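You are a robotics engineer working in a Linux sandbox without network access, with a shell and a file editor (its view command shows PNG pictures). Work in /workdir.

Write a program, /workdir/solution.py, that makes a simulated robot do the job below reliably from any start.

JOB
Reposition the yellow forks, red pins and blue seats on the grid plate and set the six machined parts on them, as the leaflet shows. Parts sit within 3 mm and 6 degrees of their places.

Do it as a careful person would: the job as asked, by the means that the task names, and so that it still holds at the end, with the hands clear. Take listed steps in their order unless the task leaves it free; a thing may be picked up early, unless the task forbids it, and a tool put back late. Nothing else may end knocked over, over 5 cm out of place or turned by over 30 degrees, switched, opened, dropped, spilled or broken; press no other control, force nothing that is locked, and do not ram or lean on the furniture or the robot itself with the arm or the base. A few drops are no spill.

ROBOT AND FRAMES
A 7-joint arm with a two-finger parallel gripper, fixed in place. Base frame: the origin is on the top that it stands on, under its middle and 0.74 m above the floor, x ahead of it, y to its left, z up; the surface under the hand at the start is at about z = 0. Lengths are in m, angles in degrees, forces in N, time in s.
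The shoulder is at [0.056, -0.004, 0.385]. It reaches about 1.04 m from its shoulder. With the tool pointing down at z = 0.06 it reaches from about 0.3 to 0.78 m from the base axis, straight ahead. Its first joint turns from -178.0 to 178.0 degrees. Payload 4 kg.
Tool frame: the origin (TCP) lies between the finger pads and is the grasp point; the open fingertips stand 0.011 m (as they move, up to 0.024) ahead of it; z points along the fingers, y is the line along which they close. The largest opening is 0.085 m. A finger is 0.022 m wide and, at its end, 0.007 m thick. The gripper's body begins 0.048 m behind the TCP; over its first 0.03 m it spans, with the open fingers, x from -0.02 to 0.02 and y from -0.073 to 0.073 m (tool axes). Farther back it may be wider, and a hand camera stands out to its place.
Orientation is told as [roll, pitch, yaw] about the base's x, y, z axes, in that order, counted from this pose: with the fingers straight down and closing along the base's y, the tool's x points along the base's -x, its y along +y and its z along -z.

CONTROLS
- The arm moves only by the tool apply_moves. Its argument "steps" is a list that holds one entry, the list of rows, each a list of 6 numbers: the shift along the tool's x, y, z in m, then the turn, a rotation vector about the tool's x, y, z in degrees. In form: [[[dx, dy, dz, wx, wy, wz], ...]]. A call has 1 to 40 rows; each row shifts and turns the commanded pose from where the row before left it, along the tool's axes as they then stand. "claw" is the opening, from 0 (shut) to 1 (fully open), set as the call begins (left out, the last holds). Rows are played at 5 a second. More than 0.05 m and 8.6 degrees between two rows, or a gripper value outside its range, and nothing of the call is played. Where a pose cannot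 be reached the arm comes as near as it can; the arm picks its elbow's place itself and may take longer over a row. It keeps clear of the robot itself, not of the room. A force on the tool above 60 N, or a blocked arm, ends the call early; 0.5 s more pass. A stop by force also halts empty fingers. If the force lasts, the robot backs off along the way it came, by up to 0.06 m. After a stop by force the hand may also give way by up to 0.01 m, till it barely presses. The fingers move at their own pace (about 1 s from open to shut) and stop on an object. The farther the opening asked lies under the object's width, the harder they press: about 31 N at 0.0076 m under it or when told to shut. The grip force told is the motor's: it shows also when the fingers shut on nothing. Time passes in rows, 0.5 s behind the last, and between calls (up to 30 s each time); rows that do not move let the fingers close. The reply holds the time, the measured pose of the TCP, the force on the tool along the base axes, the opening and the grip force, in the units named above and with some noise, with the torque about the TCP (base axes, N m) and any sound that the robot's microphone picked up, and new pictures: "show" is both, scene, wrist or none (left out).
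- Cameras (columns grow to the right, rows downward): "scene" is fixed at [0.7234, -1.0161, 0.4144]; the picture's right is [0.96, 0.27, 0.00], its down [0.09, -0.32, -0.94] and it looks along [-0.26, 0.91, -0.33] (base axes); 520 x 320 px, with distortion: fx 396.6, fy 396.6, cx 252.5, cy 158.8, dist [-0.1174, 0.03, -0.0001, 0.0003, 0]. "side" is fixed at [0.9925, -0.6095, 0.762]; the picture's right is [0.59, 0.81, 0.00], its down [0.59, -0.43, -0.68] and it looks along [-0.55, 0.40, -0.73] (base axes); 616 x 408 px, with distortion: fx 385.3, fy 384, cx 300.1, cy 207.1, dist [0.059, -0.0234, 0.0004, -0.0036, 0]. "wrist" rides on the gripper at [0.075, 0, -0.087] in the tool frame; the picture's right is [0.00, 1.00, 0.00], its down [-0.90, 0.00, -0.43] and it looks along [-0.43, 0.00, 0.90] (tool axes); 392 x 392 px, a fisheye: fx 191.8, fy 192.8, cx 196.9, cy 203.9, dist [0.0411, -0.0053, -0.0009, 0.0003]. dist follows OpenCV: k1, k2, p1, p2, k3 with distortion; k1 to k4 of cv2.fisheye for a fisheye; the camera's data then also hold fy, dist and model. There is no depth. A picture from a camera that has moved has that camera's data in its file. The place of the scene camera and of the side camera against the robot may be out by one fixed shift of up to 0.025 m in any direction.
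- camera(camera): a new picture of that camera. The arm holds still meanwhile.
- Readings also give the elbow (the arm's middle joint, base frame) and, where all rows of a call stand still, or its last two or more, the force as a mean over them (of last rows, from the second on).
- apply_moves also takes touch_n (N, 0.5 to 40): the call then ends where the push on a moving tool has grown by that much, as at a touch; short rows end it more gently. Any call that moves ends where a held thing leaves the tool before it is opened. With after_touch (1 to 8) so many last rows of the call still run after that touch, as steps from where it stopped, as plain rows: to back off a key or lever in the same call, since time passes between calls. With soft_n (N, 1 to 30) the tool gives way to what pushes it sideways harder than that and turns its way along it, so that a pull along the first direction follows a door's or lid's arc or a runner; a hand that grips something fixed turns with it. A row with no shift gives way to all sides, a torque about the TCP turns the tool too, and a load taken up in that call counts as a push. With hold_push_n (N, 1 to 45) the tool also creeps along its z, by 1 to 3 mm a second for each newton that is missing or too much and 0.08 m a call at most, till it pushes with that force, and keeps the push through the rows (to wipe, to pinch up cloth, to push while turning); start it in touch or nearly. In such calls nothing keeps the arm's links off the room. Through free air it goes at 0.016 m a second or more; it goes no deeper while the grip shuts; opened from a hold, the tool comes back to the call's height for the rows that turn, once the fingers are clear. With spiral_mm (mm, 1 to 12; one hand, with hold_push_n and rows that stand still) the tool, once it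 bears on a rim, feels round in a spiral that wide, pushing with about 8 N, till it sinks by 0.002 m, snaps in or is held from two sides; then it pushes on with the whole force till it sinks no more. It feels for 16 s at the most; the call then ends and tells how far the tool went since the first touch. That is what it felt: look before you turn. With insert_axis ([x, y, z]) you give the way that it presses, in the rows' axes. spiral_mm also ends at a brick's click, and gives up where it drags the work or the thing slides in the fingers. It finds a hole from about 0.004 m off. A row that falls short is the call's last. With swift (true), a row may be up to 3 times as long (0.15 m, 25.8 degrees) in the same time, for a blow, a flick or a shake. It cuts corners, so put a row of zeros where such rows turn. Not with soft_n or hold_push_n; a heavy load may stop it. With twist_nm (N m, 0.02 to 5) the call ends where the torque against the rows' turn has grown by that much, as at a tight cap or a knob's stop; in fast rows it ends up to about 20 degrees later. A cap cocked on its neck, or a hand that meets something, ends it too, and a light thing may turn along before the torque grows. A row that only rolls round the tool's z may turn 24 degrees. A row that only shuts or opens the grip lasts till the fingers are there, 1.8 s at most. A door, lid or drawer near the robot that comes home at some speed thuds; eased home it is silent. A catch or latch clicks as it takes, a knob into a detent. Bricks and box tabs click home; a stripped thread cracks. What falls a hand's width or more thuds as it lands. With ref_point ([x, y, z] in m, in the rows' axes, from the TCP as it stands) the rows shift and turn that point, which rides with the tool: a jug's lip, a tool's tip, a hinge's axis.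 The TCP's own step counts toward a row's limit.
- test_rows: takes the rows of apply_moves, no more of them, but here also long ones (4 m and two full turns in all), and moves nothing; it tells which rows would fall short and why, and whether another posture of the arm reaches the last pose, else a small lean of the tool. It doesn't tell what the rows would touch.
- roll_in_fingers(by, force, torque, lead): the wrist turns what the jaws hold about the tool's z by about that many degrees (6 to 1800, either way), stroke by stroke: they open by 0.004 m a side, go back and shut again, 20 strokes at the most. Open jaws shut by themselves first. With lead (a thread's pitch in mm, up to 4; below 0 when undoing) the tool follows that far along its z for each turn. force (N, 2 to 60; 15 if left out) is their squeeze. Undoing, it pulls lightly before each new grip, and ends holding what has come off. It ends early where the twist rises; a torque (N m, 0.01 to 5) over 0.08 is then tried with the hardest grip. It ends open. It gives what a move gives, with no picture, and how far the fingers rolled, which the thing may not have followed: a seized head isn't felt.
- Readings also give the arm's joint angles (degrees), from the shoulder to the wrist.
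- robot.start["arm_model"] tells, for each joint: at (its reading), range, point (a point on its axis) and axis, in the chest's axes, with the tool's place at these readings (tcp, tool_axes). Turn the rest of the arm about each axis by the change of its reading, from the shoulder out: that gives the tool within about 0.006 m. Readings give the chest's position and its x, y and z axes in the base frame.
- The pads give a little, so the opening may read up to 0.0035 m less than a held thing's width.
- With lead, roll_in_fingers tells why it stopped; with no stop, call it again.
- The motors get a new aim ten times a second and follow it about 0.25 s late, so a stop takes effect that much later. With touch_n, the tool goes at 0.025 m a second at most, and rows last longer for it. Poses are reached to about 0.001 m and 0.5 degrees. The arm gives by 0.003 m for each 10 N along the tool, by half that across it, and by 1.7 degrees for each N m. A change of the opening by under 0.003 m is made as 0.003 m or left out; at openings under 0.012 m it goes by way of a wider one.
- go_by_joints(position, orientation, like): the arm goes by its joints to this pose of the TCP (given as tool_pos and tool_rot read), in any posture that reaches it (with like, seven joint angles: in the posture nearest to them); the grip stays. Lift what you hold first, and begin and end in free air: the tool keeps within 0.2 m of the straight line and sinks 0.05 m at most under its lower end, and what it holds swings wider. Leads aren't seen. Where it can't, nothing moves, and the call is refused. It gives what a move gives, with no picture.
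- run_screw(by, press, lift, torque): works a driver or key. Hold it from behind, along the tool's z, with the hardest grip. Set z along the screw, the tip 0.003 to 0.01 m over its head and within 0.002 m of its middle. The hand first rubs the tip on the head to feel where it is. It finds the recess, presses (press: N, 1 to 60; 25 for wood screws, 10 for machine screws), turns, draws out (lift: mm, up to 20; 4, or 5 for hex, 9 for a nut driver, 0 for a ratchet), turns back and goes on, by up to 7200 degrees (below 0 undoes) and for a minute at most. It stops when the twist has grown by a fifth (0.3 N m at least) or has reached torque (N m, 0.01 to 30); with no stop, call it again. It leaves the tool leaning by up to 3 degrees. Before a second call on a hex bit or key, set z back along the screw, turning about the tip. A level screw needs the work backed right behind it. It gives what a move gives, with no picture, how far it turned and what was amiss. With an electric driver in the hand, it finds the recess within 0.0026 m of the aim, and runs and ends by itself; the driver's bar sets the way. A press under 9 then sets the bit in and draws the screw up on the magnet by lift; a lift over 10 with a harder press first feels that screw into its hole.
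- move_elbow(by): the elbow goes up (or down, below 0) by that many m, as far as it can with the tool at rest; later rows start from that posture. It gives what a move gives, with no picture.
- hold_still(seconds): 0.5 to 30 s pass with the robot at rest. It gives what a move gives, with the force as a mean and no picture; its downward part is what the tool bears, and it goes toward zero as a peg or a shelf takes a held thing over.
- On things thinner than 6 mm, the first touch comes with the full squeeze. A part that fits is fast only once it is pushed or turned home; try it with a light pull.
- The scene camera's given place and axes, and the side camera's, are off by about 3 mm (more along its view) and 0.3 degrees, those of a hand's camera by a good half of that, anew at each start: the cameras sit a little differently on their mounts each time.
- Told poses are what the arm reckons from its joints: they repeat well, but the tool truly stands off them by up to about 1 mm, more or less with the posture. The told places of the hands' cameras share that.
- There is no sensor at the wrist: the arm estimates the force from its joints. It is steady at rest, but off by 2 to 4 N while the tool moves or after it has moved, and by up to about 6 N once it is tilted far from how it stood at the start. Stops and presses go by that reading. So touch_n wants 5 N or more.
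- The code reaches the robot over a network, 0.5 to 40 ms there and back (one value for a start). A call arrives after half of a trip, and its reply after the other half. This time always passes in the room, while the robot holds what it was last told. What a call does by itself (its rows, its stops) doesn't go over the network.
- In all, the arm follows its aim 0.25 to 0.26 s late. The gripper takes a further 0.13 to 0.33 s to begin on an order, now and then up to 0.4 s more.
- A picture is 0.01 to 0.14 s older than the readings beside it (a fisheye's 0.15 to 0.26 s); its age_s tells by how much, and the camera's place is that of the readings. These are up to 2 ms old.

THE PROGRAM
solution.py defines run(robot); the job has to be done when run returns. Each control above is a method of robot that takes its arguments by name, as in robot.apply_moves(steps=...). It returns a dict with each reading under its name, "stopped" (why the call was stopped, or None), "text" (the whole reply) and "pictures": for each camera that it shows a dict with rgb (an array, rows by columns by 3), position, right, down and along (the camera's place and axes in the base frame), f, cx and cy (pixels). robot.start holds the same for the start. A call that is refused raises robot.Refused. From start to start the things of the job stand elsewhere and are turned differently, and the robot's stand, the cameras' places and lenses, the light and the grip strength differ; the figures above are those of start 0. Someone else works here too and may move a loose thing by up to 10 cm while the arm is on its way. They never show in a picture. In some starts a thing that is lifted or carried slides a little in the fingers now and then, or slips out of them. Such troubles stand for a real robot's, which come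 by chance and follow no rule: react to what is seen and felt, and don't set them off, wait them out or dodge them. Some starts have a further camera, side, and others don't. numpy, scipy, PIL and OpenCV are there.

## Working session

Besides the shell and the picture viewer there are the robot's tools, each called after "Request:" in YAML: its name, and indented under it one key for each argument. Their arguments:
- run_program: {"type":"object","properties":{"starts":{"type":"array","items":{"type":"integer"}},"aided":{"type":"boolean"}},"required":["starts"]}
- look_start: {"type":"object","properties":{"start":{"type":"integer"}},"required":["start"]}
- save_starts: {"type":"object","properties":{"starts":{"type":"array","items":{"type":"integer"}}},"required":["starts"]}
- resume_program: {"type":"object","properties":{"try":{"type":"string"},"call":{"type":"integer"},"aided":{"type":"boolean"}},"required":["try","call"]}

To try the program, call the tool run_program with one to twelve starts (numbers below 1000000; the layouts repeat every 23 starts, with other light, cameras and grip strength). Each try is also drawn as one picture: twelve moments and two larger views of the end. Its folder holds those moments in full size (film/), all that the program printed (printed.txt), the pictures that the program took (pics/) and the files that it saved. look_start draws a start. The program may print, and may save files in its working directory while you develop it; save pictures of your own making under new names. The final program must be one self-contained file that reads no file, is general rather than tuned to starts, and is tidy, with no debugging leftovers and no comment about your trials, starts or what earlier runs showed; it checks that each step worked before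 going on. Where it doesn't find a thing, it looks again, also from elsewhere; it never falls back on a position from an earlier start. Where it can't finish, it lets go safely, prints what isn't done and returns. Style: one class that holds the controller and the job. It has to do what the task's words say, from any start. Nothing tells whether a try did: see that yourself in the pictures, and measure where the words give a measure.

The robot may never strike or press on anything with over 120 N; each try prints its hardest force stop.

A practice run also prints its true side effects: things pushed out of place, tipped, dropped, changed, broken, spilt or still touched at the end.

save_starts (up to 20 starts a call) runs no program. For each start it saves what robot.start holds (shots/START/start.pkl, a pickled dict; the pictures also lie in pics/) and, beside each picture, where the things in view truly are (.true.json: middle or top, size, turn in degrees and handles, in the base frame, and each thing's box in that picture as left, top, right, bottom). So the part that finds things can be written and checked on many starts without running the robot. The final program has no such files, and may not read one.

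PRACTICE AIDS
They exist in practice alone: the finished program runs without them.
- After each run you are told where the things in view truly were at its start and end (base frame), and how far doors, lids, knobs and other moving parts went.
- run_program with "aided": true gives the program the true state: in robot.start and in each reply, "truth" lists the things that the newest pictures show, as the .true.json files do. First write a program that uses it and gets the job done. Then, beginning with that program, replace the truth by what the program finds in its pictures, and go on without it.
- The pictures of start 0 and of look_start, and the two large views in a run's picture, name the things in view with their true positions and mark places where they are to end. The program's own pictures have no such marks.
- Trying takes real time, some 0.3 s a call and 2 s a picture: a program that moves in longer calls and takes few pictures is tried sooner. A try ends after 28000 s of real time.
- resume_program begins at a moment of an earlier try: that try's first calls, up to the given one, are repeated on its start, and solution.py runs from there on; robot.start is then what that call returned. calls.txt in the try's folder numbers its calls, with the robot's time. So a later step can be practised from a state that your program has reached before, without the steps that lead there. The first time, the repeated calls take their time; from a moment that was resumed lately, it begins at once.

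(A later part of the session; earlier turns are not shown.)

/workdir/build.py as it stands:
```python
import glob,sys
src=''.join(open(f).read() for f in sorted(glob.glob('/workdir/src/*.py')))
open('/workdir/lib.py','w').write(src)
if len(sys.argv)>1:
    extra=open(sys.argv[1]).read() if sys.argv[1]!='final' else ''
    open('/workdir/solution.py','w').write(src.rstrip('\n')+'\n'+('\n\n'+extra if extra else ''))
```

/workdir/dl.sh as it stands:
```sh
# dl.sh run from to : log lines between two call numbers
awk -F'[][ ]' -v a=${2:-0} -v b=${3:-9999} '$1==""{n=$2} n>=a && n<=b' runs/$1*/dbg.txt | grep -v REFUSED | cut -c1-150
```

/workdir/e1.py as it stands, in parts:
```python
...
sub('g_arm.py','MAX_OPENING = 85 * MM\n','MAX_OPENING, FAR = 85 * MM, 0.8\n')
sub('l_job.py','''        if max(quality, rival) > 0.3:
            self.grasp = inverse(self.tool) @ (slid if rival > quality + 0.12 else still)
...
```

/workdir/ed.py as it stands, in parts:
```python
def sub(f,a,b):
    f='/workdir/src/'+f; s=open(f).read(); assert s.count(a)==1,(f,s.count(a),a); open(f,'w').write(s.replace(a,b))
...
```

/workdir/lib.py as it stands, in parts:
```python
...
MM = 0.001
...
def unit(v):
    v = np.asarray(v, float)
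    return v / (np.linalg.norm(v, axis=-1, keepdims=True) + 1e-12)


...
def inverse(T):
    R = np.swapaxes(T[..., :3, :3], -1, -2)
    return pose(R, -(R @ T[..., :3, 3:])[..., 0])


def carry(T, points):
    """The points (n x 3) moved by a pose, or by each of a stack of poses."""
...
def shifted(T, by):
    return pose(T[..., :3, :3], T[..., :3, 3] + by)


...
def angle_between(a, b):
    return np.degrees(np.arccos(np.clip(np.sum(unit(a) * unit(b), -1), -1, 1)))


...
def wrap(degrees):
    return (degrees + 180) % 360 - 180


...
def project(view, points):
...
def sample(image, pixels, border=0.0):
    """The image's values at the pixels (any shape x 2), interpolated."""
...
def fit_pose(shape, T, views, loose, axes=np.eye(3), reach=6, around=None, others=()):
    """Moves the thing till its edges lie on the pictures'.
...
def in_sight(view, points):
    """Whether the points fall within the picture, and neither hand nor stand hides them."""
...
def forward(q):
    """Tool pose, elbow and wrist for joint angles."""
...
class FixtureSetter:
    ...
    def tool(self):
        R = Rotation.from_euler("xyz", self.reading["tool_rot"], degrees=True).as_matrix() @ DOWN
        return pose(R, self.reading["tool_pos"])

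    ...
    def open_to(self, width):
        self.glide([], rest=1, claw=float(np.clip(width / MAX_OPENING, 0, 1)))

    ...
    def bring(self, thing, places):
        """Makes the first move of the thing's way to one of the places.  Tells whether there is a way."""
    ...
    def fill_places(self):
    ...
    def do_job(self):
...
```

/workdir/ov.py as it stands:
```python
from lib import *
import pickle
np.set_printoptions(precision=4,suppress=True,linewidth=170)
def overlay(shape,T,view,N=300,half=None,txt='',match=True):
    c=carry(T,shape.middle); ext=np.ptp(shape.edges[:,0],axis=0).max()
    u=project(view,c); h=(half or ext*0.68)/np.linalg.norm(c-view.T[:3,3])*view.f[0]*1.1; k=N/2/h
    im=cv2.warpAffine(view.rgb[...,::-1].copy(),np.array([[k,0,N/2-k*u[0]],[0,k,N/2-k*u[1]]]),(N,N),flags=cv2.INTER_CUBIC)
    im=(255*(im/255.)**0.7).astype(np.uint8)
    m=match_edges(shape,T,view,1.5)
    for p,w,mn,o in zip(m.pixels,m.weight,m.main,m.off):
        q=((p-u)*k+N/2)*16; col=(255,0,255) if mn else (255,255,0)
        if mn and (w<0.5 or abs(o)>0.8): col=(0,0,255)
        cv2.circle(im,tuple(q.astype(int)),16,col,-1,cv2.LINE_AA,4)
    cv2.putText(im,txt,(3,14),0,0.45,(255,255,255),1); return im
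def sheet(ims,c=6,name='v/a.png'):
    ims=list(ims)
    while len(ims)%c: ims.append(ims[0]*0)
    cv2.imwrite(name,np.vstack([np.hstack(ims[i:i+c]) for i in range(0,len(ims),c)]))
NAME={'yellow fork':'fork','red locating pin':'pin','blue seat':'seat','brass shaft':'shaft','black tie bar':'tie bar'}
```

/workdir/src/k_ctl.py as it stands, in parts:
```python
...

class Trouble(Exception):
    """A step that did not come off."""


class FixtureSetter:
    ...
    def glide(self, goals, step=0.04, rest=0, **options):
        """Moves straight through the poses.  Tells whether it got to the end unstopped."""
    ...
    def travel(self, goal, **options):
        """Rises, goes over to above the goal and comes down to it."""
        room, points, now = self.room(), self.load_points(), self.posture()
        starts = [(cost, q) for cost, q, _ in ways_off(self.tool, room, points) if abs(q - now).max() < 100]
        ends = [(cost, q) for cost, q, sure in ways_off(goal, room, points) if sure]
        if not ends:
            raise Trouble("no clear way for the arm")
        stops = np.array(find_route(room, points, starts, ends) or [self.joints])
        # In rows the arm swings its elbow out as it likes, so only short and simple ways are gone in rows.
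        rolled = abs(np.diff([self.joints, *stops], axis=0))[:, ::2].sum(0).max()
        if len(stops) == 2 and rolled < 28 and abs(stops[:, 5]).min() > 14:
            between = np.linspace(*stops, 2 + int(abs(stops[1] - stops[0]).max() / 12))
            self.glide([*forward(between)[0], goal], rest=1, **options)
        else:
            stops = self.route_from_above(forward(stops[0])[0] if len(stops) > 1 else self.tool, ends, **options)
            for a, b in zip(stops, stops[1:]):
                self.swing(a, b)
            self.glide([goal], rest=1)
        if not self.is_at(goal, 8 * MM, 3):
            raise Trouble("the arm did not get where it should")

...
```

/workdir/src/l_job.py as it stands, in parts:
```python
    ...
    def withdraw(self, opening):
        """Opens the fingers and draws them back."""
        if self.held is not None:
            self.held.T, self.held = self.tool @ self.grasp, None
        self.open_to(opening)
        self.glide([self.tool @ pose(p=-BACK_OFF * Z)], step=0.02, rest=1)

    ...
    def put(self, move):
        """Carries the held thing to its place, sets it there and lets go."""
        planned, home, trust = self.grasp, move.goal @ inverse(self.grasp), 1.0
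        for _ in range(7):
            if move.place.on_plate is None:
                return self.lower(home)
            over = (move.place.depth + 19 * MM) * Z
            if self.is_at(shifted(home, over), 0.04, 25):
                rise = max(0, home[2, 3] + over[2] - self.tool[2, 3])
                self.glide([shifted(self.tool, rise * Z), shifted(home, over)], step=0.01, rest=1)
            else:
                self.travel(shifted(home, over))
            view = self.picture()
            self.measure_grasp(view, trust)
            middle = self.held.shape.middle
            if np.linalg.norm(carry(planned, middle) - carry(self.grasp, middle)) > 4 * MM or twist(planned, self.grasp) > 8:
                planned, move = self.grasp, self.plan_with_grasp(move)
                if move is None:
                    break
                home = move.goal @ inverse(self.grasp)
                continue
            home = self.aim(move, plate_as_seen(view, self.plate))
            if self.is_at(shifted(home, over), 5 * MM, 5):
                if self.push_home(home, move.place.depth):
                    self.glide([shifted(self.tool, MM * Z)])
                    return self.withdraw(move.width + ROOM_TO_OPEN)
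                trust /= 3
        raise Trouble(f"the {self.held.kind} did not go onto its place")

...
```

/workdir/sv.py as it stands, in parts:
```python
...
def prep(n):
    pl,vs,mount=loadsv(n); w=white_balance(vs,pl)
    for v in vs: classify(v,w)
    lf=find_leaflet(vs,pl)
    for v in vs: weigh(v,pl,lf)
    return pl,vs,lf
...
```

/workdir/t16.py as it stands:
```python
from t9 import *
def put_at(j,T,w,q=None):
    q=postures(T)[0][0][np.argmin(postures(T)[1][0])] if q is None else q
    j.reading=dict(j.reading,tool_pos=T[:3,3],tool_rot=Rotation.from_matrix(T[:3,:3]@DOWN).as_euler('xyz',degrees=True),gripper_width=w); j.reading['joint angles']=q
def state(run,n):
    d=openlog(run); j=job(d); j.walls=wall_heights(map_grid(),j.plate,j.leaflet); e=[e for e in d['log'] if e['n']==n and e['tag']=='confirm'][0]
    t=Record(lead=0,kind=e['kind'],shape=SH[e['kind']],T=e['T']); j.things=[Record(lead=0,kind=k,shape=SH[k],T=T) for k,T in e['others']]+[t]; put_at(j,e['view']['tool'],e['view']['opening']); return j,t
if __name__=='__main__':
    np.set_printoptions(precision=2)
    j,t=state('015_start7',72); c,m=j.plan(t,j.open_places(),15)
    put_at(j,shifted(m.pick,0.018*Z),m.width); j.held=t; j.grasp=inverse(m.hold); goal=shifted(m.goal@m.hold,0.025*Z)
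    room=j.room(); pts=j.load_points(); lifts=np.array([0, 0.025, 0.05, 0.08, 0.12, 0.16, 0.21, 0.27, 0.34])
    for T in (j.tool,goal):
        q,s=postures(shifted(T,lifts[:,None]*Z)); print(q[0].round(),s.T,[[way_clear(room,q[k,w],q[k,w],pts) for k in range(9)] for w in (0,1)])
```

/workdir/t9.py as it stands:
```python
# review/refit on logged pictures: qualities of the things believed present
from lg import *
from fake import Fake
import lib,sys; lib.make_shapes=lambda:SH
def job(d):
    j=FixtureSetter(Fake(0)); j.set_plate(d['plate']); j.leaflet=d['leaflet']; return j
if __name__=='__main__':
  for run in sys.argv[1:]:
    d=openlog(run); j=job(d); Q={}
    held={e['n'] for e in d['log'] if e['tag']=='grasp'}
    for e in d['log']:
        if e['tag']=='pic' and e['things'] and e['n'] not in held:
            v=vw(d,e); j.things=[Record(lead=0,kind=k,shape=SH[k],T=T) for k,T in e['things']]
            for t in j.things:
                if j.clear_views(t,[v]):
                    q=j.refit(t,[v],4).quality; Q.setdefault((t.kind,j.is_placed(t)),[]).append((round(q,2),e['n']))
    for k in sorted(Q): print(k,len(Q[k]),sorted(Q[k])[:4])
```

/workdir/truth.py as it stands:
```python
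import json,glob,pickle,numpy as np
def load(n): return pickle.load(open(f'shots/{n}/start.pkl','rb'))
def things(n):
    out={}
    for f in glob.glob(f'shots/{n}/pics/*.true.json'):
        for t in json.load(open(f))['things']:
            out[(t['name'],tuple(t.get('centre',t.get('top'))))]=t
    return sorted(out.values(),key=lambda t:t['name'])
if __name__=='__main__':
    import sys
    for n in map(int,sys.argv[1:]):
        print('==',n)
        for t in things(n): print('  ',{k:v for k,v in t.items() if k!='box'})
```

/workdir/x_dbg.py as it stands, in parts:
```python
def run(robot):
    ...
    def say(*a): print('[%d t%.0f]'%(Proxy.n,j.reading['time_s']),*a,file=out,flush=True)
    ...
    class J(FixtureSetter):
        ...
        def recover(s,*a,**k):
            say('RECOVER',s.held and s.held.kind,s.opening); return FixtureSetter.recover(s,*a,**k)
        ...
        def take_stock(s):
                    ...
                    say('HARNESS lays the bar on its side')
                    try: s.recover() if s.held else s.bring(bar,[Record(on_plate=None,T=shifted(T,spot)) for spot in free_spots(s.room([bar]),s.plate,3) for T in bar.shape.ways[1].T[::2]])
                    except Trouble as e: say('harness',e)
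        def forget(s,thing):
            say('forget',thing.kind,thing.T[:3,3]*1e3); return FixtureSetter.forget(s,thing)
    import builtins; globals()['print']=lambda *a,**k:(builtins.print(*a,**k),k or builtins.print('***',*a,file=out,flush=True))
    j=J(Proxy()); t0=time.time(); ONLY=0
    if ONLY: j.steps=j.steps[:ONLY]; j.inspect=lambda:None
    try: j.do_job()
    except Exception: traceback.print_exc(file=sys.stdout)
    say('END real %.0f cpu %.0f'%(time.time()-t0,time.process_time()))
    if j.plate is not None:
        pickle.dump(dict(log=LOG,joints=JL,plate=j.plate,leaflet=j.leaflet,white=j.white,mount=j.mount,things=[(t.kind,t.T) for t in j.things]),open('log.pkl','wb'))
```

```bash
cd /workdir && for r in 026_start193 026_start216; do echo == $r; sh dl.sh $r 0 150 | grep -vE "SEARCH|searched|POSTURE|forget" | head -16; done; grep -h "w 80" runs/026*/dbg.txt | cut -c1-110
```

```text
== 026_start193
[34 t89] confirm fork q 0.71 moved 3.1 0.4 err [-0.9  0.5 -3.2] tilt 90/90  
[34 t89] PICK fork [947.9  79.2  18.8] tilt 68 w 80 open 85 -> bench tilt 68
[49 t124] lowered [412.   12.1  26.1] [-1.2 -0.6  0.6]
[50 t124] confirm fork q 0.63 moved 3.5 0.8 err [-0.7  2.3 -2.2] tilt 89/90  
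[55 t144] confirm fork q 0.81 moved 1.9 0.5 err [-1.2  0.5 -2.4] tilt 90/90  
[55 t144] PICK fork [410.1  -7.3  19.7] tilt 60 w 68 open 78 -> ['A3', 'A4'] tilt 30
[63 t162] grasp w 68.1 [-0.   0.2 -0.1] [-0.2  0.   0. ] err [ 1.  -0.5 -0.4] tilt 0/0
[65 t168] push True 6.0s [ 1.2  0.8 -0.1] F [2.  0.2 7.3]
[69 t172] confirm fork q 0.85 moved 1.1 0.3 err [-0.6  0.5 -0.3] tilt 0/0 PLACED 
[74 t184] confirm fork q 0.80 moved 0.1 0.4 err [-1.   0.5 -0.8] tilt 0/0  
[74 t184] PICK fork [749.  195.3   6.5] tilt 0 w 14 open 23 -> ['C3', 'C4'] tilt 0
[80 t193] STOP go_by_joints the held thing left the tool; the commanded pose is now the measured one
*** Trying again: the fork slipped.
[80 t196] RECOVER fork 0.0
[94 t223] confirm fork q 0.75 moved 3.0 1.8 err [-1.6 -0.8 -2.5] tilt 92/90  
[94 t223] PICK fork [617.  310.4  40.8] tilt 32 w 68 open 78 -> ['A2', 'B2'] tilt 60
== 026_start216
[35 t90] confirm fork q 0.62 moved 4.1 0.1 err [-0.9 -0.9 -3.8] tilt 90/90  
[35 t90] PICK fork [948.   77.8  18.4] tilt 67 w 80 open 85 -> bench tilt 68
[49 t126] lowered [412.   11.6  26.2] [-0.2  0.4 -5. ]
[50 t126] confirm fork q 0.68 moved 1.6 0.3 err [ 0.9 -0.1 -0.2] tilt 90/90  
[55 t146] confirm fork q 0.77 moved 1.4 0.4 err [ 0.4  1.3 -0.2] tilt 90/90  
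[55 t146] PICK fork [412.3  -3.5  22. ] tilt 60 w 68 open 78 -> ['A3', 'A4'] tilt 30
[60 t153] STOP apply_moves stopped in row 2: the held thing left the tool; the commanded pose is now the measured one
*** Trying again: the fork slipped.
[60 t154] RECOVER fork 0.0538
[74 t189] confirm fork q 0.80 moved 1.4 0.1 err [ 1.4 -1.3 -0.2] tilt 90/90  
[74 t189] PICK fork [423.3   9.1  22. ] tilt 37 w 68 open 78 -> ['A3', 'A4'] tilt 53
[83 t208] grasp w 67.8 [ 0.2  0.8 -0.1] [-0.2  0.6  0. ] err [ 0.9 -1.  -0.1] tilt 0/0
[85 t213] push True 5.2s [ 0.7  0.6 -0.7] F [-4.9 -0.6  6. ]
[89 t217] confirm fork q 0.85 moved 0.4 0.3 err [ 1.  -0.8 -0.8] tilt 0/0 PLACED 
[94 t229] confirm fork q 0.84 moved 0.4 0.7 err [ 0.  -0.5 -0.7] tilt 0/0  
[94 t229] PICK fork [750.  194.3   6.5] tilt 0 w 14 open 23 -> ['C3', 'C4'] tilt 0
[31 t92] PICK fork [947.3  78.7  18.2] tilt 68 w 80 open 85 -> bench tilt 68
[31 t88] PICK fork [949.4  78.6  22. ] tilt 68 w 80 open 85 -> bench tilt 68
[35 t92] PICK fork [948.1  78.9  18.6] tilt 67 w 80 open 85 -> bench tilt 68
[30 t85] PICK fork [947.2  78.6  18.3] tilt 67 w 80 open 85 -> bench tilt 68
[34 t89] PICK fork [947.9  79.2  18.8] tilt 68 w 80 open 85 -> bench tilt 68
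[35 t90] PICK fork [948.   77.8  18.4] tilt 67 w 80 open 85 -> bench tilt 68
```

```bash
cd /workdir && cat > t49.py <<'E'
# free fits of forks lying on the bench: height error against the view and the last move
from t16 import *
import sys
np.set_printoptions(precision=1,suppress=True)
for g in sorted(glob.glob('runs/026_*/log.pkl'))+sorted(glob.glob('runs/025_start7[0-8]/log.pkl')):
    d=pickle.load(open(g,'rb')); J={r[0]:r for r in d['joints']}
    for e in d['log']:
        if e['tag']!='confirm' or e['kind']!='fork' or e['n']-1 not in J or abs(e['T'][2,1]+1)>0.01 or e['T'][2,3]>0.03: continue
        r=J[e['n']-1]; v=vw(d,e); tilt=angle_between(v.tool[:3,2],-Z)
        if tilt<50 or r[1]!='apply_moves': continue
        T,q=fit_pose(SH['fork'],e['T'],[v],(5,5,5,1,1,10))
        if q<0.5: continue
        mv=np.array(r[2]['steps'][0])[:,:3]@v.tool[:3,:3].T*1e3
        print(g[5:17],e['n'],'tilt %.0f q %.2f dz %.1f'%(tilt,q,T[2,3]*1e3-22),'q6 %.0f'%r[3][5],len(mv),mv[-2],'drift',(carry(inverse(v.tool),v.told[:3,3])-[0.075,0,-0.087])*1e3)
E
export OMP_NUM_THREADS=1 OPENBLAS_NUM_THREADS=1; python3 t49.py
```

```text
026_start101 31 tilt 68 q 0.68 dz -4.8 q6 42 2 [  0.3   0.3 -24.9] drift [-0.5 -0.  -0.3]
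026_start101 46 tilt 67 q 0.67 dz -2.0 q6 -78 4 [  0.  -16.9   7. ] drift [-0.4  0.1 -0. ]
026_start101 51 tilt 60 q 0.79 dz -1.1 q6 -74 2 [ -0.1  -0.6 -24.5] drift [-0.  -0.1 -0.1]
026_start124 31 tilt 68 q 0.69 dz -1.4 q6 42 2 [  0.1   0.4 -24.4] drift [-0.  -0.1 -0.3]
026_start124 46 tilt 68 q 0.70 dz -1.7 q6 -79 4 [  0. -17.   7.] drift [-0.  -0.1 -0.4]
026_start124 51 tilt 60 q 0.69 dz -1.7 q6 -74 2 [  0.1  -0.7 -25.2] drift [-0.3 -0.1 -0.4]
026_start147 35 tilt 67 q 0.68 dz -4.8 q6 42 2 [  0.1   0.2 -25.1] drift [-0.4 -0.  -0.3]
026_start147 51 tilt 68 q 0.66 dz -2.6 q6 -78 4 [  0. -17.   7.] drift [-0.2  0.1  0. ]
026_start147 56 tilt 60 q 0.77 dz -1.8 q6 -74 2 [  0.2   0.3 -25. ] drift [-0.2 -0.2 -0. ]
026_start170 30 tilt 60 q 0.69 dz -5.2 q6 34 2 [ -0.6   0.3 -25.5] drift [-0.2 -0.2 -0.2]
026_start170 45 tilt 67 q 0.67 dz -2.6 q6 -78 4 [ -0.  -16.9   7. ] drift [-0.2 -0.2 -0.7]
026_start170 50 tilt 60 q 0.78 dz -1.3 q6 -74 2 [ -0.   -0.2 -24.6] drift [-0.   0.2 -0.1]
026_start193 34 tilt 60 q 0.73 dz -4.1 q6 35 2 [  0.6   0.1 -24.7] drift [-0.3  0.3 -0.1]
026_start193 50 tilt 68 q 0.66 dz -3.2 q6 -78 4 [ -0. -17.   7.] drift [-0.2  0.  -0.1]
026_start193 55 tilt 60 q 0.80 dz -2.5 q6 -74 2 [ -0.3   0.3 -25.3] drift [-0.1 -0.3 -0.2]
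026_start216 35 tilt 67 q 0.66 dz -5.0 q6 42 2 [ -0.1   0.3 -25.3] drift [ 0.1  0.2 -0.3]
026_start216 50 tilt 68 q 0.69 dz -2.3 q6 -78 4 [  0. -17.   7.] drift [-0.1  0.2 -0.2]
026_start216 55 tilt 60 q 0.77 dz -1.9 q6 -74 2 [ -0.    0.6 -24.6] drift [-0.3 -0.2 -0.1]
025_start71/ 116 tilt 68 q 0.82 dz -1.4 q6 -73 4 [  0.    0.2 -26.7] drift [ 0.  -0.  -0.2]
025_start72/ 116 tilt 60 q 0.80 dz -1.4 q6 -105 2 [  0.5  -0.  -24.6] drift [-0.2 -0.  -0.2]
025_start74/ 52 tilt 60 q 0.80 dz -1.2 q6 74 3 [  0.   -0.  -24.8] drift [-0.3  0.1  0.1]
025_start74/ 115 tilt 60 q 0.80 dz -1.1 q6 -60 5 [ -0.    0.1 -30. ] drift [-0.6 -0.1 -0.1]
025_start75/ 70 tilt 60 q 0.77 dz -1.6 q6 -60 3 [  0.2   0.4 -24.9] drift [-0.3 -0.2 -0.3]
025_start76/ 93 tilt 52 q 0.78 dz -0.4 q6 80 3 [ -0.2  -0.1 -25. ] drift [ 0.2  0.  -0.2]
025_start77/ 73 tilt 53 q 0.71 dz -1.4 q6 -50 3 [  0.2  -0.1 -25.2] drift [-0.  -0.   0.1]
025_start78/ 71 tilt 68 q 0.70 dz -1.8 q6 42 2 [  0.2  -0.3 -24.9] drift [-0.   0.4 -0.3]
025_start78/ 130 tilt 68 q 0.71 dz -5.2 q6 -43 3 [ -0.    0.3 -39.8] drift [-0.8  0.   0.1]
025_start78/ 152 tilt 60 q 0.70 dz -3.3 q6 -38 2 [-0.2 -0.3  0.5] drift [-0.5 -0.   0. ]
025_start78/ 198 tilt 68 q 0.81 dz -1.1 q6 68 2 [  0.1   0.4 -25. ] drift [ 0.  -0.1  0.1]
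```

```bash
cd /workdir && grep -n "rest=1" src/*.py | cut -c1-140; python3 - <<'E'
from ed import *
sub('k_ctl.py',"self.glide([*forward(between)[0], goal], rest=1, **options)","self.glide([*forward(between)[0], goal], rest=SETTLE, **options)")
sub('k_ctl.py',"self.glide([goal], rest=1)","self.glide([goal], rest=SETTLE)")
sub('l_job.py',"step=0.02, rest=1)","step=0.02, rest=SETTLE)")
sub('l_job.py',"step=0.01, rest=1)","step=0.01, rest=SETTLE)")
sub('k_ctl.py','''class Trouble(Exception):''','''SETTLE = 4  # rows of rest before a picture, which is older than the readings beside it


class Trouble(Exception):''')
E
python3 build.py x_part.py
```

```text
src/k_ctl.py:72:        self.glide([], rest=1, claw=float(np.clip(width / MAX_OPENING, 0, 1)))
src/k_ctl.py:146:            self.glide([*forward(between)[0], goal], rest=1, **options)
src/k_ctl.py:151:            self.glide([goal], rest=1)
src/l_job.py:134:        self.glide([self.tool @ pose(p=-BACK_OFF * Z)], step=0.02, rest=1)
src/l_job.py:192:                self.glide([shifted(self.tool, rise * Z), shifted(home, over)], step=0.01, rest=1)
```

Request:
run_program:
  starts: [101,147]
  aided: true

```text
start 101: the program ran to its end; ended at 216 s after 85 calls; force stops 0; side effects: none; picture: runs/027_start101/film.png
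truly, at the start (base frame, m): yellow fork middle [0.75, 0.199, 0.045], turned 0.0 degrees; yellow fork middle [0.98, 0.1, 0.018], turned -56.0 degrees; red locating pin middle [0.311, 0.239, 0.024], turned -14.0 degrees; red locating pin middle [0.316, 0.158, 0.024], turned 7.0 degrees; red locating pin middle [0.532, 0.114, 0.012], turned 175.0 degrees; red locating pin middle [0.643, 0.124, 0.024], turned 92.0 degrees; blue seat middle [0.578, 0.429, 0.018], turned 40.0 degrees; blue seat middle [0.196, 0.391, 0.018], turned -12.0 degrees; blue seat middle [0.738, 0.446, 0.019], turned 6.0 degrees; brass shaft middle [0.218, 0.256, 0.012], turned -168.0 degrees; pillow block middle [0.299, 0.384, 0.022], turned -145.0 degrees; black tie bar middle [0.577, 0.049, 0.008], turned -61.0 degrees; brass bush middle [0.785, 0.046, 0.02], turned 150.0 degrees; steel bush middle [0.671, 0.075, 0.02], turned 81.0 degrees; nylon bush middle [0.855, 0.204, 0.02], turned 170.0 degrees
truly, at the end (base frame, m): yellow fork middle [0.536, 0.346, 0.045], turned 90.0 degrees; yellow fork middle [0.424, 0.346, 0.045], turned -90.0 degrees; red locating pin middle [0.311, 0.239, 0.024], turned -14.0 degrees; red locating pin middle [0.316, 0.158, 0.024], turned 7.0 degrees; red locating pin middle [0.532, 0.114, 0.012], turned 175.0 degrees; red locating pin middle [0.643, 0.124, 0.024], turned 92.0 degrees; blue seat middle [0.578, 0.429, 0.018], turned 40.0 degrees; blue seat middle [0.196, 0.391, 0.018], turned -12.0 degrees; blue seat middle [0.738, 0.446, 0.019], turned 6.0 degrees; brass shaft middle [0.218, 0.256, 0.012], turned -168.0 degrees; pillow block middle [0.299, 0.384, 0.022], turned -145.0 degrees; black tie bar middle [0.577, 0.049, 0.008], turned -61.0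 degrees; brass bush middle [0.785, 0.046, 0.02], turned 150.0 degrees; steel bush middle [0.671, 0.075, 0.02], turned 81.0 degrees; nylon bush middle [0.855, 0.204, 0.02], turned 170.0 degrees; leaflet middle [0.726, 0.591, 0.133], turned -2.0 degrees
Not done: pin at A1, pin at B1, pin at C1, pin at D2, seat at E4, seat at F3, seat at G4, pillow block at A1-B1, tie bar at C1-D2, shaft at A3-C4, brass bush at E4, steel bush at F3, nylon bush at G4

start 147: the program ran to its end; ended at 220 s after 90 calls; force stops 0; side effects: none; picture: runs/027_start147/film.png
truly, at the start (base frame, m): yellow fork middle [0.75, 0.199, 0.045], turned 0.0 degrees; yellow fork middle [0.98, 0.1, 0.018], turned -56.0 degrees; red locating pin middle [0.311, 0.239, 0.024], turned -14.0 degrees; red locating pin middle [0.316, 0.158, 0.024], turned 7.0 degrees; red locating pin middle [0.532, 0.114, 0.012], turned 175.0 degrees; red locating pin middle [0.643, 0.124, 0.024], turned 92.0 degrees; blue seat middle [0.578, 0.429, 0.018], turned 40.0 degrees; blue seat middle [0.196, 0.391, 0.018], turned -12.0 degrees; blue seat middle [0.738, 0.446, 0.019], turned 6.0 degrees; brass shaft middle [0.218, 0.256, 0.012], turned -168.0 degrees; pillow block middle [0.299, 0.384, 0.022], turned -145.0 degrees; black tie bar middle [0.577, 0.049, 0.008], turned -61.0 degrees; brass bush middle [0.785, 0.046, 0.02], turned 150.0 degrees; steel bush middle [0.671, 0.075, 0.02], turned 81.0 degrees; nylon bush middle [0.855, 0.204, 0.02], turned 170.0 degrees; leaflet middle [0.726, 0.591, 0.133], turned -2.0 degrees
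truly, at the end (base frame, m): yellow fork middle [0.536, 0.346, 0.045], turned 90.0 degrees; yellow fork middle [0.424, 0.345, 0.045], turned -90.0 degrees; red locating pin middle [0.311, 0.239, 0.024], turned -14.0 degrees; red locating pin middle [0.316, 0.158, 0.024], turned 7.0 degrees; red locating pin middle [0.532, 0.114, 0.012], turned 175.0 degrees; red locating pin middle [0.643, 0.124, 0.024], turned 92.0 degrees; blue seat middle [0.578, 0.429, 0.018], turned 40.0 degrees; blue seat middle [0.196, 0.391, 0.018], turned -12.0 degrees; blue seat middle [0.738, 0.446, 0.019], turned 6.0 degrees; brass shaft middle [0.218, 0.256, 0.012], turned -168.0 degrees; pillow block middle [0.299, 0.384, 0.022], turned -145.0 degrees; black tie bar middle [0.577, 0.049, 0.008], turned -61.0 degrees; brass bush middle [0.785, 0.046, 0.02], turned 150.0 degrees; steel bush middle [0.671, 0.075, 0.02], turned 81.0 degrees; nylon bush middle [0.855, 0.204, 0.02], turned 170.0 degrees; leaflet middle [0.726, 0.591, 0.133], turned -2.0 degrees
Not done: pin at A1, pin at B1, pin at C1, pin at D2, seat at E4, seat at F3, seat at G4, pillow block at A1-B1, tie bar at C1-D2, shaft at A3-C4, brass bush at E4, steel bush at F3, nylon bush at G4
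```

```bash
cd /workdir && export OMP_NUM_THREADS=1 OPENBLAS_NUM_THREADS=1; sed -i "s#sorted(glob.glob('runs/026_\*/log.pkl'))+sorted(glob.glob('runs/025_start7\[0-8\]/log.pkl'))#sorted(glob.glob('runs/'+sys.argv[1]+'*/log.pkl'))#" t49.py; python3 t49.py 027; grep -h -B1 "w 80" runs/027*/dbg.txt | cut -c1-110
```

```text
027_start101 31 tilt 68 q 0.71 dz -2.0 q6 42 5 [0. 0. 0.] drift [-0.2  0.1  0.1]
027_start101 46 tilt 68 q 0.69 dz -1.6 q6 -78 7 [0. 0. 0.] drift [-0.4  0.2 -0.3]
027_start101 51 tilt 60 q 0.80 dz -1.0 q6 -74 5 [0. 0. 0.] drift [-0.1 -0.4 -0.2]
027_start147 35 tilt 68 q 0.68 dz -1.8 q6 42 5 [0. 0. 0.] drift [-0.   0.5 -0.3]
027_start147 51 tilt 67 q 0.64 dz -2.0 q6 -78 7 [0. 0. 0.] drift [-0.1 -0.1 -0.1]
027_start147 56 tilt 60 q 0.79 dz -1.8 q6 -74 5 [0. 0. 0.] drift [-0.2 -0.2 -0.1]
[31 t95] confirm fork q 0.71 moved 0.5 0.0 err [-0.5 -0.1 -0.2] tilt 90/90  
[31 t95] PICK fork [948.4  78.5  22. ] tilt 67 w 80 open 85 -> bench tilt 68
--
[35 t98] confirm fork q 0.68 moved 1.3 0.2 err [ 0.2 -0.7 -0.2] tilt 90/90  
[35 t98] PICK fork [949.1  77.9  22. ] tilt 68 w 80 open 85 -> bench tilt 68
```

```bash
cd /workdir; cat sv.py | head -30; cat > t50.py <<'E'
from sv import *
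ims=[]
for n in range(23):
    pl,vs,lf=prep(n); u=np.arange(-0.21,0.21,0.0016); s=np.arange(0.297,0,-0.0016)
    U,S=np.meshgrid(u,s); P=carry(lf,np.stack([U,S*0.447,S*0.894],-1).reshape(-1,3)).reshape(*U.shape,3)
    def merit(v):
        c=P[::20,::20].reshape(-1,3); nrm=lf[:3,:3]@[0,-0.894,0.447]; d=v.T[:3,3]-c
        return (in_sight(v,c)*(unit(d)@nrm).clip(0)/np.sum(d*d,1)).sum()*in_sight(v,c).mean()**4
    v=max(vs,key=merit); im=sample(v.rgb.astype(np.float32),project(v,P)); im=(im*230/np.percentile(im,90)).clip(0,255).astype(np.uint8)[...,::-1].copy()
    cv2.putText(im,str(n),(3,14),0,0.5,(0,0,255),1); ims.append(im)
from ov import sheet
sheet(ims,6)
E
rm -f v/a.png; export OMP_NUM_THREADS=1 OPENBLAS_NUM_THREADS=1; python3 t50.py
```

```text
from ov import *
import glob,os
from truth import things as truth_things
def raw(n):
    pl,vs=pickle.load(open(glob.glob(f'runs/0[01][019]_start{n}/survey.pkl')[0],'rb'))
    return pl,[Record(**v) for v in vs]
def loadsv(n):
    f=f'cache/sv{n}.pkl'
    if not os.path.exists(f):
        pl,vs=raw(n)
        p=next((T for T in map(find_plate,vs) if T is not None),None)
        pl2,mount=calibrate(vs,pl if p is None else p)
        os.makedirs('cache',exist_ok=True); pickle.dump((pl2,mount,p is None),open(f,'wb'))
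    pl,mount,miss=pickle.load(open(f,'rb')); _,vs=raw(n)
    for v in vs: v.T=v.told@mount
    return pl,vs,mount
SH=make_shapes()
def prep(n):
    pl,vs,mount=loadsv(n); w=white_balance(vs,pl)
    for v in vs: classify(v,w)
    lf=find_leaflet(vs,pl)
    for v in vs: weigh(v,pl,lf)
    return pl,vs,lf
def tr(n): return [dict(t,kind=NAME.get(t['name'],t['name'])) for t in truth_things(n) if NAME.get(t['name'],t['name']) in COUNTS]
```

View /workdir/v/a.png

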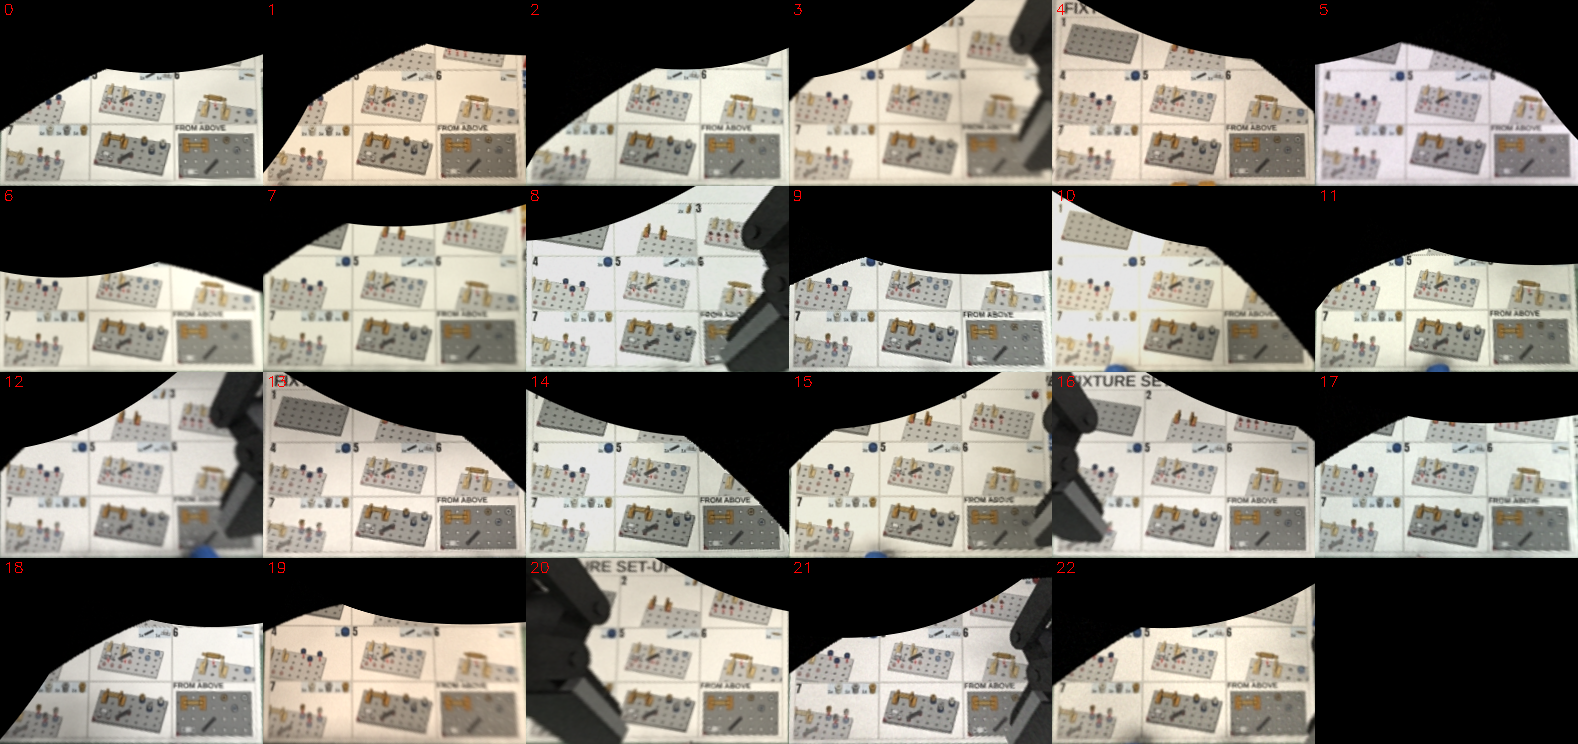

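```bash
cd /workdir && cat > t51.py <<'E'
from t16 import *
import sys
np.set_printoptions(precision=1,suppress=True)
for g in sorted(sum((glob.glob('runs/%s*/log.pkl'%r) for r in sys.argv[1:]),[])):
    d=pickle.load(open(g,'rb')); last={}
    for e in d['log']:
        for t in e.get('truth') or []:
            if 'centre' in t: last[t['name']]=t
    s=last['brass shaft']; p=carry(inverse(d['plate']),s['centre'])*1e3-[-120,60,45.8]
    gr=[t['tilt'] for e in d['log'] if e['tag']=='grasp' and e['kind']=='shaft' for t in e['truth'] if t['name']=='brass shaft']
    pk=[l for l in open(g.replace('log.pkl','dbg.txt')) if 'PICK shaft' in l]
    print(g[5:17],'tilt',s['tilt'],'in hand',gr[-1:],p,pk[-1].split(']')[2][:30] if pk else '', {k:last[k]['tilt'] for k in ('pillow block','black tie bar','brass bush','steel bush','nylon bush')}.values())
print(s)
E
python3 t51.py 023 025
```

```text
023_start46/ tilt 6 in hand [0] [-0.2  0.6  0.4]  tilt 15 w 28 open 37 -> ['A3' dict_values([0, 0, 0, 0, 0])
023_start48/ tilt 0 in hand [] [-224.5   50.9  -53.8]  dict_values([0, 90, 0, 0, 0])
023_start49/ tilt 124 in hand [120] [2.1 0.  0.2]  tilt 31 w 24 open 34 -> ['A3' dict_values([0, 0, 0, 0, 0])
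023_start51/ tilt 3 in hand [3] [0.8 1.  0.3]  tilt 0 w 28 open 37 -> ['A3', dict_values([0, 0, 0, 0, 0])
023_start53/ tilt 124 in hand [120] [-0.9 -0.1  0.3]  tilt 7 w 28 open 37 -> ['A3', dict_values([0, 0, 0, 0, 0])
023_start55/ tilt 2 in hand [0] [ 0.  -0.7  0.3]  tilt 15 w 28 open 37 -> ['A3' dict_values([0, 0, 0, 0, 0])
023_start60/ tilt 11 in hand [0] [ 0.8 -0.8  0.2]  tilt 8 w 28 open 37 -> ['A3', dict_values([0, 0, 0, 0, 0])
023_start63/ tilt 11 in hand [0] [-1.9  0.9  0.2]  tilt 22 w 28 open 37 -> ['A3' dict_values([0, 0, 0, 0, 0])
023_start65/ tilt 3 in hand [0] [-0.1  0.5  0.2]  tilt 7 w 28 open 37 -> ['A3', dict_values([0, 0, 0, 0, 0])
023_start66/ tilt 0 in hand [1] [1.  0.5 0.2]  tilt 0 w 28 open 37 -> ['A3', dict_values([0, 0, 0, 0, 0])
023_start67/ tilt 60 in hand [60] [1.5 0.9 0.2]  tilt 31 w 24 open 34 -> ['A3' dict_values([0, 0, 0, 0, 0])
023_start68/ tilt 0 in hand [1] [-1.3 -1.   0.1]  tilt 7 w 28 open 37 -> ['A3', dict_values([0, 0, 0, 0, 0])
025_start69/ tilt 0 in hand [0] [0.3 0.8 0.3]  tilt 15 w 28 open 37 -> ['A3' dict_values([0, 0, 0, 0, 0])
025_start70/ tilt 5 in hand [0] [-0.2 -1.3  0.2]  tilt 7 w 28 open 37 -> ['A3', dict_values([0, 0, 0, 0, 0])
025_start71/ tilt 0 in hand [] [-224.2   51.1  -53.7]  dict_values([0, 90, 0, 0, 0])
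025_start72/ tilt 56 in hand [60] [1.8 0.3 0.3]  tilt 31 w 24 open 34 -> ['A3' dict_values([0, 180, 0, 0, 0])
025_start73/ tilt 34 in hand [60] [-2.2 -0.8  0.3]  tilt 31 w 24 open 34 -> ['A3' dict_values([0, 0, 0, 0, 0])
025_start74/ tilt 5 in hand [0] [-0.3  0.3  0.3]  tilt 0 w 28 open 37 -> ['A3', dict_values([0, 0, 0, 0, 0])
025_start75/ tilt 11 in hand [3] [-0.5 -0.8  0.3]  tilt 0 w 28 open 37 -> ['A3', dict_values([0, 0, 0, 0, 0])
025_start76/ tilt 56 in hand [60] [-0.4  0.9  0.3]  tilt 31 w 24 open 34 -> ['A3' dict_values([0, 0, 0, 0, 0])
025_start77/ tilt 1 in hand [1] [-1.2 -1.   0.1]  tilt 22 w 28 open 37 -> ['A3' dict_values([0, 0, 0, 0, 0])
025_start78/ tilt 5 in hand [0] [ 0.4 -1.2  0.1]  tilt 15 w 28 open 37 -> ['A3' dict_values([0, 180, 0, 0, 0])
025_start79/ tilt 56 in hand [60] [1.  0.8 0.2]  tilt 31 w 24 open 34 -> ['A3' dict_values([0, 0, 0, 0, 0])
025_start80/ tilt 0 in hand [0] [ 1.6 -0.4  0.2]  tilt 7 w 28 open 37 -> ['A3', dict_values([0, 0, 0, 0, 0])
{'name': 'brass shaft', 'centre': [0.62, 0.106, 0.066], 'size': [0.12, 0.028, 0.024], 'yaw': -180.0, 'tilt': 0, 'foot_top_z': [0.054, 0.078]}
```

```bash
cd /workdir && python3 - <<'E'
s=open('x_dbg.py').read()
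s=s.replace("    try: j.do_job()\n","""    def roll(T): return wrap(6*np.degrees(np.arctan2(T[:3,2]@j.plate[:3,1],T[2,2])))/6
    def test():
        j.take_stock(); j.steps=[j.steps[0]]; j.fill_places(); place=[p for p in j.places if p.kind=='shaft']
        plain=j.withdraw
        def withdraw(opening):
            if j.held is not None and j.held.kind=='shaft':
                side=j.plate[:3,1]*ST['side']; m=ST['mode']
                if m in 'BCE': j.glide([shifted(j.tool,2.5*MM*side)],step=0.001)
                if m in 'DE': j.glide([shifted(j.tool,-1.5*MM*Z)])
                say('release',m,ST['side'],'F',np.array(j.reading['force'])@j.plate[:3,:3],'roll %.1f'%roll(j.tool@j.grasp))
                if m=='C':
                    j.held.T,j.held=j.tool@j.grasp,None; j.open_to(j.opening+3.2*MM)
            plain(opening)
        j.withdraw=withdraw
        for k in range(15):
            ST['mode']='ABCDE'[k%5]; ST['side']=(1,-1)[k%2]
            try:
                if j.held: j.recover()
                sh=[t for t in j.things if t.kind=='shaft'][0]; j.bring(sh,place)
                t=[t for t in ST['truth'] if t['name']=='brass shaft'][0]
                say('RESULT',ST['mode'],ST['side'],'true',t['tilt'],(carry(inverse(j.plate),t['centre'])*1e3-[-120,60,45.8]),'fit %.1f'%roll(sh.T),carry(inverse(j.plate),sh.T[:3,3])*1e3-[-120,60,45.8])
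            except Trouble as e: say('trouble',e)
    try: test()
""")
open('x_shaft.py','w').write(s)
E
python3 build.py x_shaft.py
```

```text
(no output)
```

Request:
run_program:
  starts: [80,66,67]
  aided: true

```text
start 80: the program ran to its end; ended at 471 s after 289 calls; force stops 0; side effects: none; picture: runs/028_start80/film.png
truly, at the start (base frame, m): yellow fork middle [0.35, 0.251, 0.045], turned 180.0 degrees; yellow fork middle [0.35, 0.191, 0.045], turned 180.0 degrees; red locating pin middle [0.506, -0.001, 0.012], turned 178.0 degrees; red locating pin middle [0.543, 0.373, 0.024], turned -163.0 degrees; red locating pin middle [0.637, -0.007, 0.012], turned -180.0 degrees; red locating pin middle [0.269, 0.022, 0.024], turned 16.0 degrees; blue seat middle [0.453, -0.004, 0.019], turned 3.0 degrees; blue seat middle [0.735, -0.012, 0.018], turned -41.0 degrees; blue seat middle [0.301, 0.315, 0.018], turned -145.0 degrees; brass shaft middle [0.721, 0.317, 0.012], turned -175.0 degrees; pillow block middle [0.86, 0.103, 0.022], turned -15.0 degrees; black tie bar middle [0.772, 0.412, 0.008], turned -10.0 degrees; brass bush middle [0.382, 0.365, 0.02], turned 53.0 degrees; steel bush middle [0.253, 0.12, 0.02], turned 161.0 degrees; nylon bush middle [0.221, 0.329, 0.02], turned 145.0 degrees; leaflet middle [0.432, -0.123, 0.133], turned 178.0 degrees
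truly, at the end (base frame, m): yellow fork middle [0.564, 0.104, 0.045], turned -90.0 degrees; yellow fork middle [0.676, 0.104, 0.045], turned 90.0 degrees; red locating pin middle [0.506, -0.001, 0.012], turned 178.0 degrees; red locating pin middle [0.543, 0.373, 0.024], turned -163.0 degrees; red locating pin middle [0.637, -0.007, 0.012], turned -180.0 degrees; red locating pin middle [0.269, 0.022, 0.024], turned 16.0 degrees; blue seat middle [0.453, -0.004, 0.019], turned 3.0 degrees; blue seat middle [0.735, -0.012, 0.018], turned -41.0 degrees; blue seat middle [0.301, 0.315, 0.018], turned -145.0 degrees; brass shaft middle [0.621, 0.105, 0.066], turned 180.0 degrees; pillow block middle [0.86, 0.103, 0.022], turned -15.0 degrees; black tie bar middle [0.772, 0.412, 0.008], turned -10.0 degrees; brass bush middle [0.382, 0.365, 0.02], turned 53.0 degrees; steel bush middle [0.253, 0.12, 0.02], turned 161.0 degrees; nylon bush middle [0.221, 0.329, 0.02], turned 145.0 degrees; leaflet middle [0.432, -0.123, 0.133], turned 178.0 degrees

start 66: the program ran to its end; ended at 544 s after 320 calls; force stops 0; side effects: none; picture: runs/028_start66/film.png
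truly, at the start (base frame, m): yellow fork middle [0.448, 0.479, 0.018], turned -37.0 degrees; yellow fork middle [0.074, 0.362, 0.018], turned 13.0 degrees; red locating pin middle [0.602, 0.057, 0.024], turned -172.0 degrees; red locating pin middle [0.604, 0.414, 0.024], turned -174.0 degrees; red locating pin middle [0.528, 0.04, 0.012], turned -4.0 degrees; red locating pin middle [0.224, 0.365, 0.024], turned -99.0 degrees; blue seat middle [0.745, 0.259, 0.018], turned 74.0 degrees; blue seat middle [0.282, 0.363, 0.018], turned -176.0 degrees; blue seat middle [0.602, 0.386, 0.019], turned -177.0 degrees; brass shaft middle [0.698, 0.117, 0.012], turned -118.0 degrees; pillow block middle [0.853, 0.173, 0.022], turned -17.0 degrees; black tie bar middle [0.779, 0.339, 0.008], turned 12.0 degrees; brass bush middle [0.507, 0.391, 0.02], turned -5.0 degrees; steel bush middle [0.164, 0.088, 0.02], turned 144.0 degrees; nylon bush middle [0.304, 0.046, 0.02], turned 148.0 degrees
truly, at the end (base frame, m): yellow fork middle [0.514, 0.154, 0.045], turned -91.0 degrees; yellow fork middle [0.626, 0.155, 0.045], turned 90.0 degrees; red locating pin middle [0.602, 0.057, 0.024], turned -172.0 degrees; red locating pin middle [0.604, 0.414, 0.024], turned -174.0 degrees; red locating pin middle [0.528, 0.04, 0.012], turned -4.0 degrees; red locating pin middle [0.224, 0.365, 0.024], turned -99.0 degrees; blue seat middle [0.745, 0.259, 0.018], turned 74.0 degrees; blue seat middle [0.282, 0.363, 0.018], turned -176.0 degrees; blue seat middle [0.602, 0.386, 0.019], turned -177.0 degrees; brass shaft middle [0.57, 0.154, 0.066], turned -180.0 degrees; pillow block middle [0.853, 0.173, 0.022], turned -17.0 degrees; black tie bar middle [0.779, 0.339, 0.008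], turned 12.0 degrees; brass bush middle [0.507, 0.391, 0.02], turned -5.0 degrees; steel bush middle [0.164, 0.088, 0.02], turned 144.0 degrees; nylon bush middle [0.304, 0.046, 0.02], turned 148.0 degrees; leaflet middle [0.58, -0.087, 0.133], turned 177.0 degrees

start 67: the program ran to its end; ended at 500 s after 301 calls; force stops 0; side effects: none; picture: runs/028_start67/film.png
truly, at the start (base frame, m): yellow fork middle [0.399, 0.363, 0.011], turned 174.0 degrees; yellow fork middle [0.35, 0.191, 0.045], turned 180.0 degrees; red locating pin middle [0.732, 0.072, 0.024], turned -100.0 degrees; red locating pin middle [0.261, 0.25, 0.024], turned -155.0 degrees; red locating pin middle [0.633, 0.332, 0.024], turned -128.0 degrees; red locating pin middle [0.695, -0.019, 0.012], turned 10.0 degrees; blue seat middle [0.76, 0.168, 0.019], turned -84.0 degrees; blue seat middle [0.953, 0.261, 0.018], turned 89.0 degrees; blue seat middle [0.55, 0.327, 0.019], turned 0.0 degrees; brass shaft middle [0.903, 0.012, 0.012], turned 54.0 degrees; pillow block middle [0.859, 0.313, 0.022], turned 111.0 degrees; black tie bar middle [0.772, -0.033, 0.008], turned 11.0 degrees; brass bush middle [0.266, 0.126, 0.02], turned -106.0 degrees; steel bush middle [0.547, 0.015, 0.02], turned 59.0 degrees; nylon bush middle [0.322, 0.398, 0.02], turned 69.0 degrees
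truly, at the end (base frame, m): yellow fork middle [0.676, 0.105, 0.045], turned 90.0 degrees; yellow fork middle [0.564, 0.104, 0.045], turned -90.0 degrees; red locating pin middle [0.732, 0.072, 0.024], turned -100.0 degrees; red locating pin middle [0.261, 0.25, 0.024], turned -155.0 degrees; red locating pin middle [0.633, 0.332, 0.024], turned -128.0 degrees; red locating pin middle [0.695, -0.019, 0.012], turned 10.0 degrees; blue seat middle [0.76, 0.168, 0.019], turned -84.0 degrees; blue seat middle [0.953, 0.261, 0.018], turned 89.0 degrees; blue seat middle [0.55, 0.327, 0.019], turned 0.0 degrees; brass shaft middle [0.621, 0.104, 0.066], turned -180.0 degrees; pillow block middle [0.859, 0.313, 0.022], turned 111.0 degrees; black tie bar middle [0.772, -0.033, 0.008], turned 11.0 degrees; brass bush middle [0.266, 0.126, 0.02], turned -106.0 degrees; steel bush middle [0.547, 0.015, 0.02], turned 59.0 degrees; nylon bush middle [0.322, 0.398, 0.02], turned 69.0 degrees; leaflet middle [0.467, -0.148, 0.133], turned 175.0 degrees
Trying again: the fork slipped.
```

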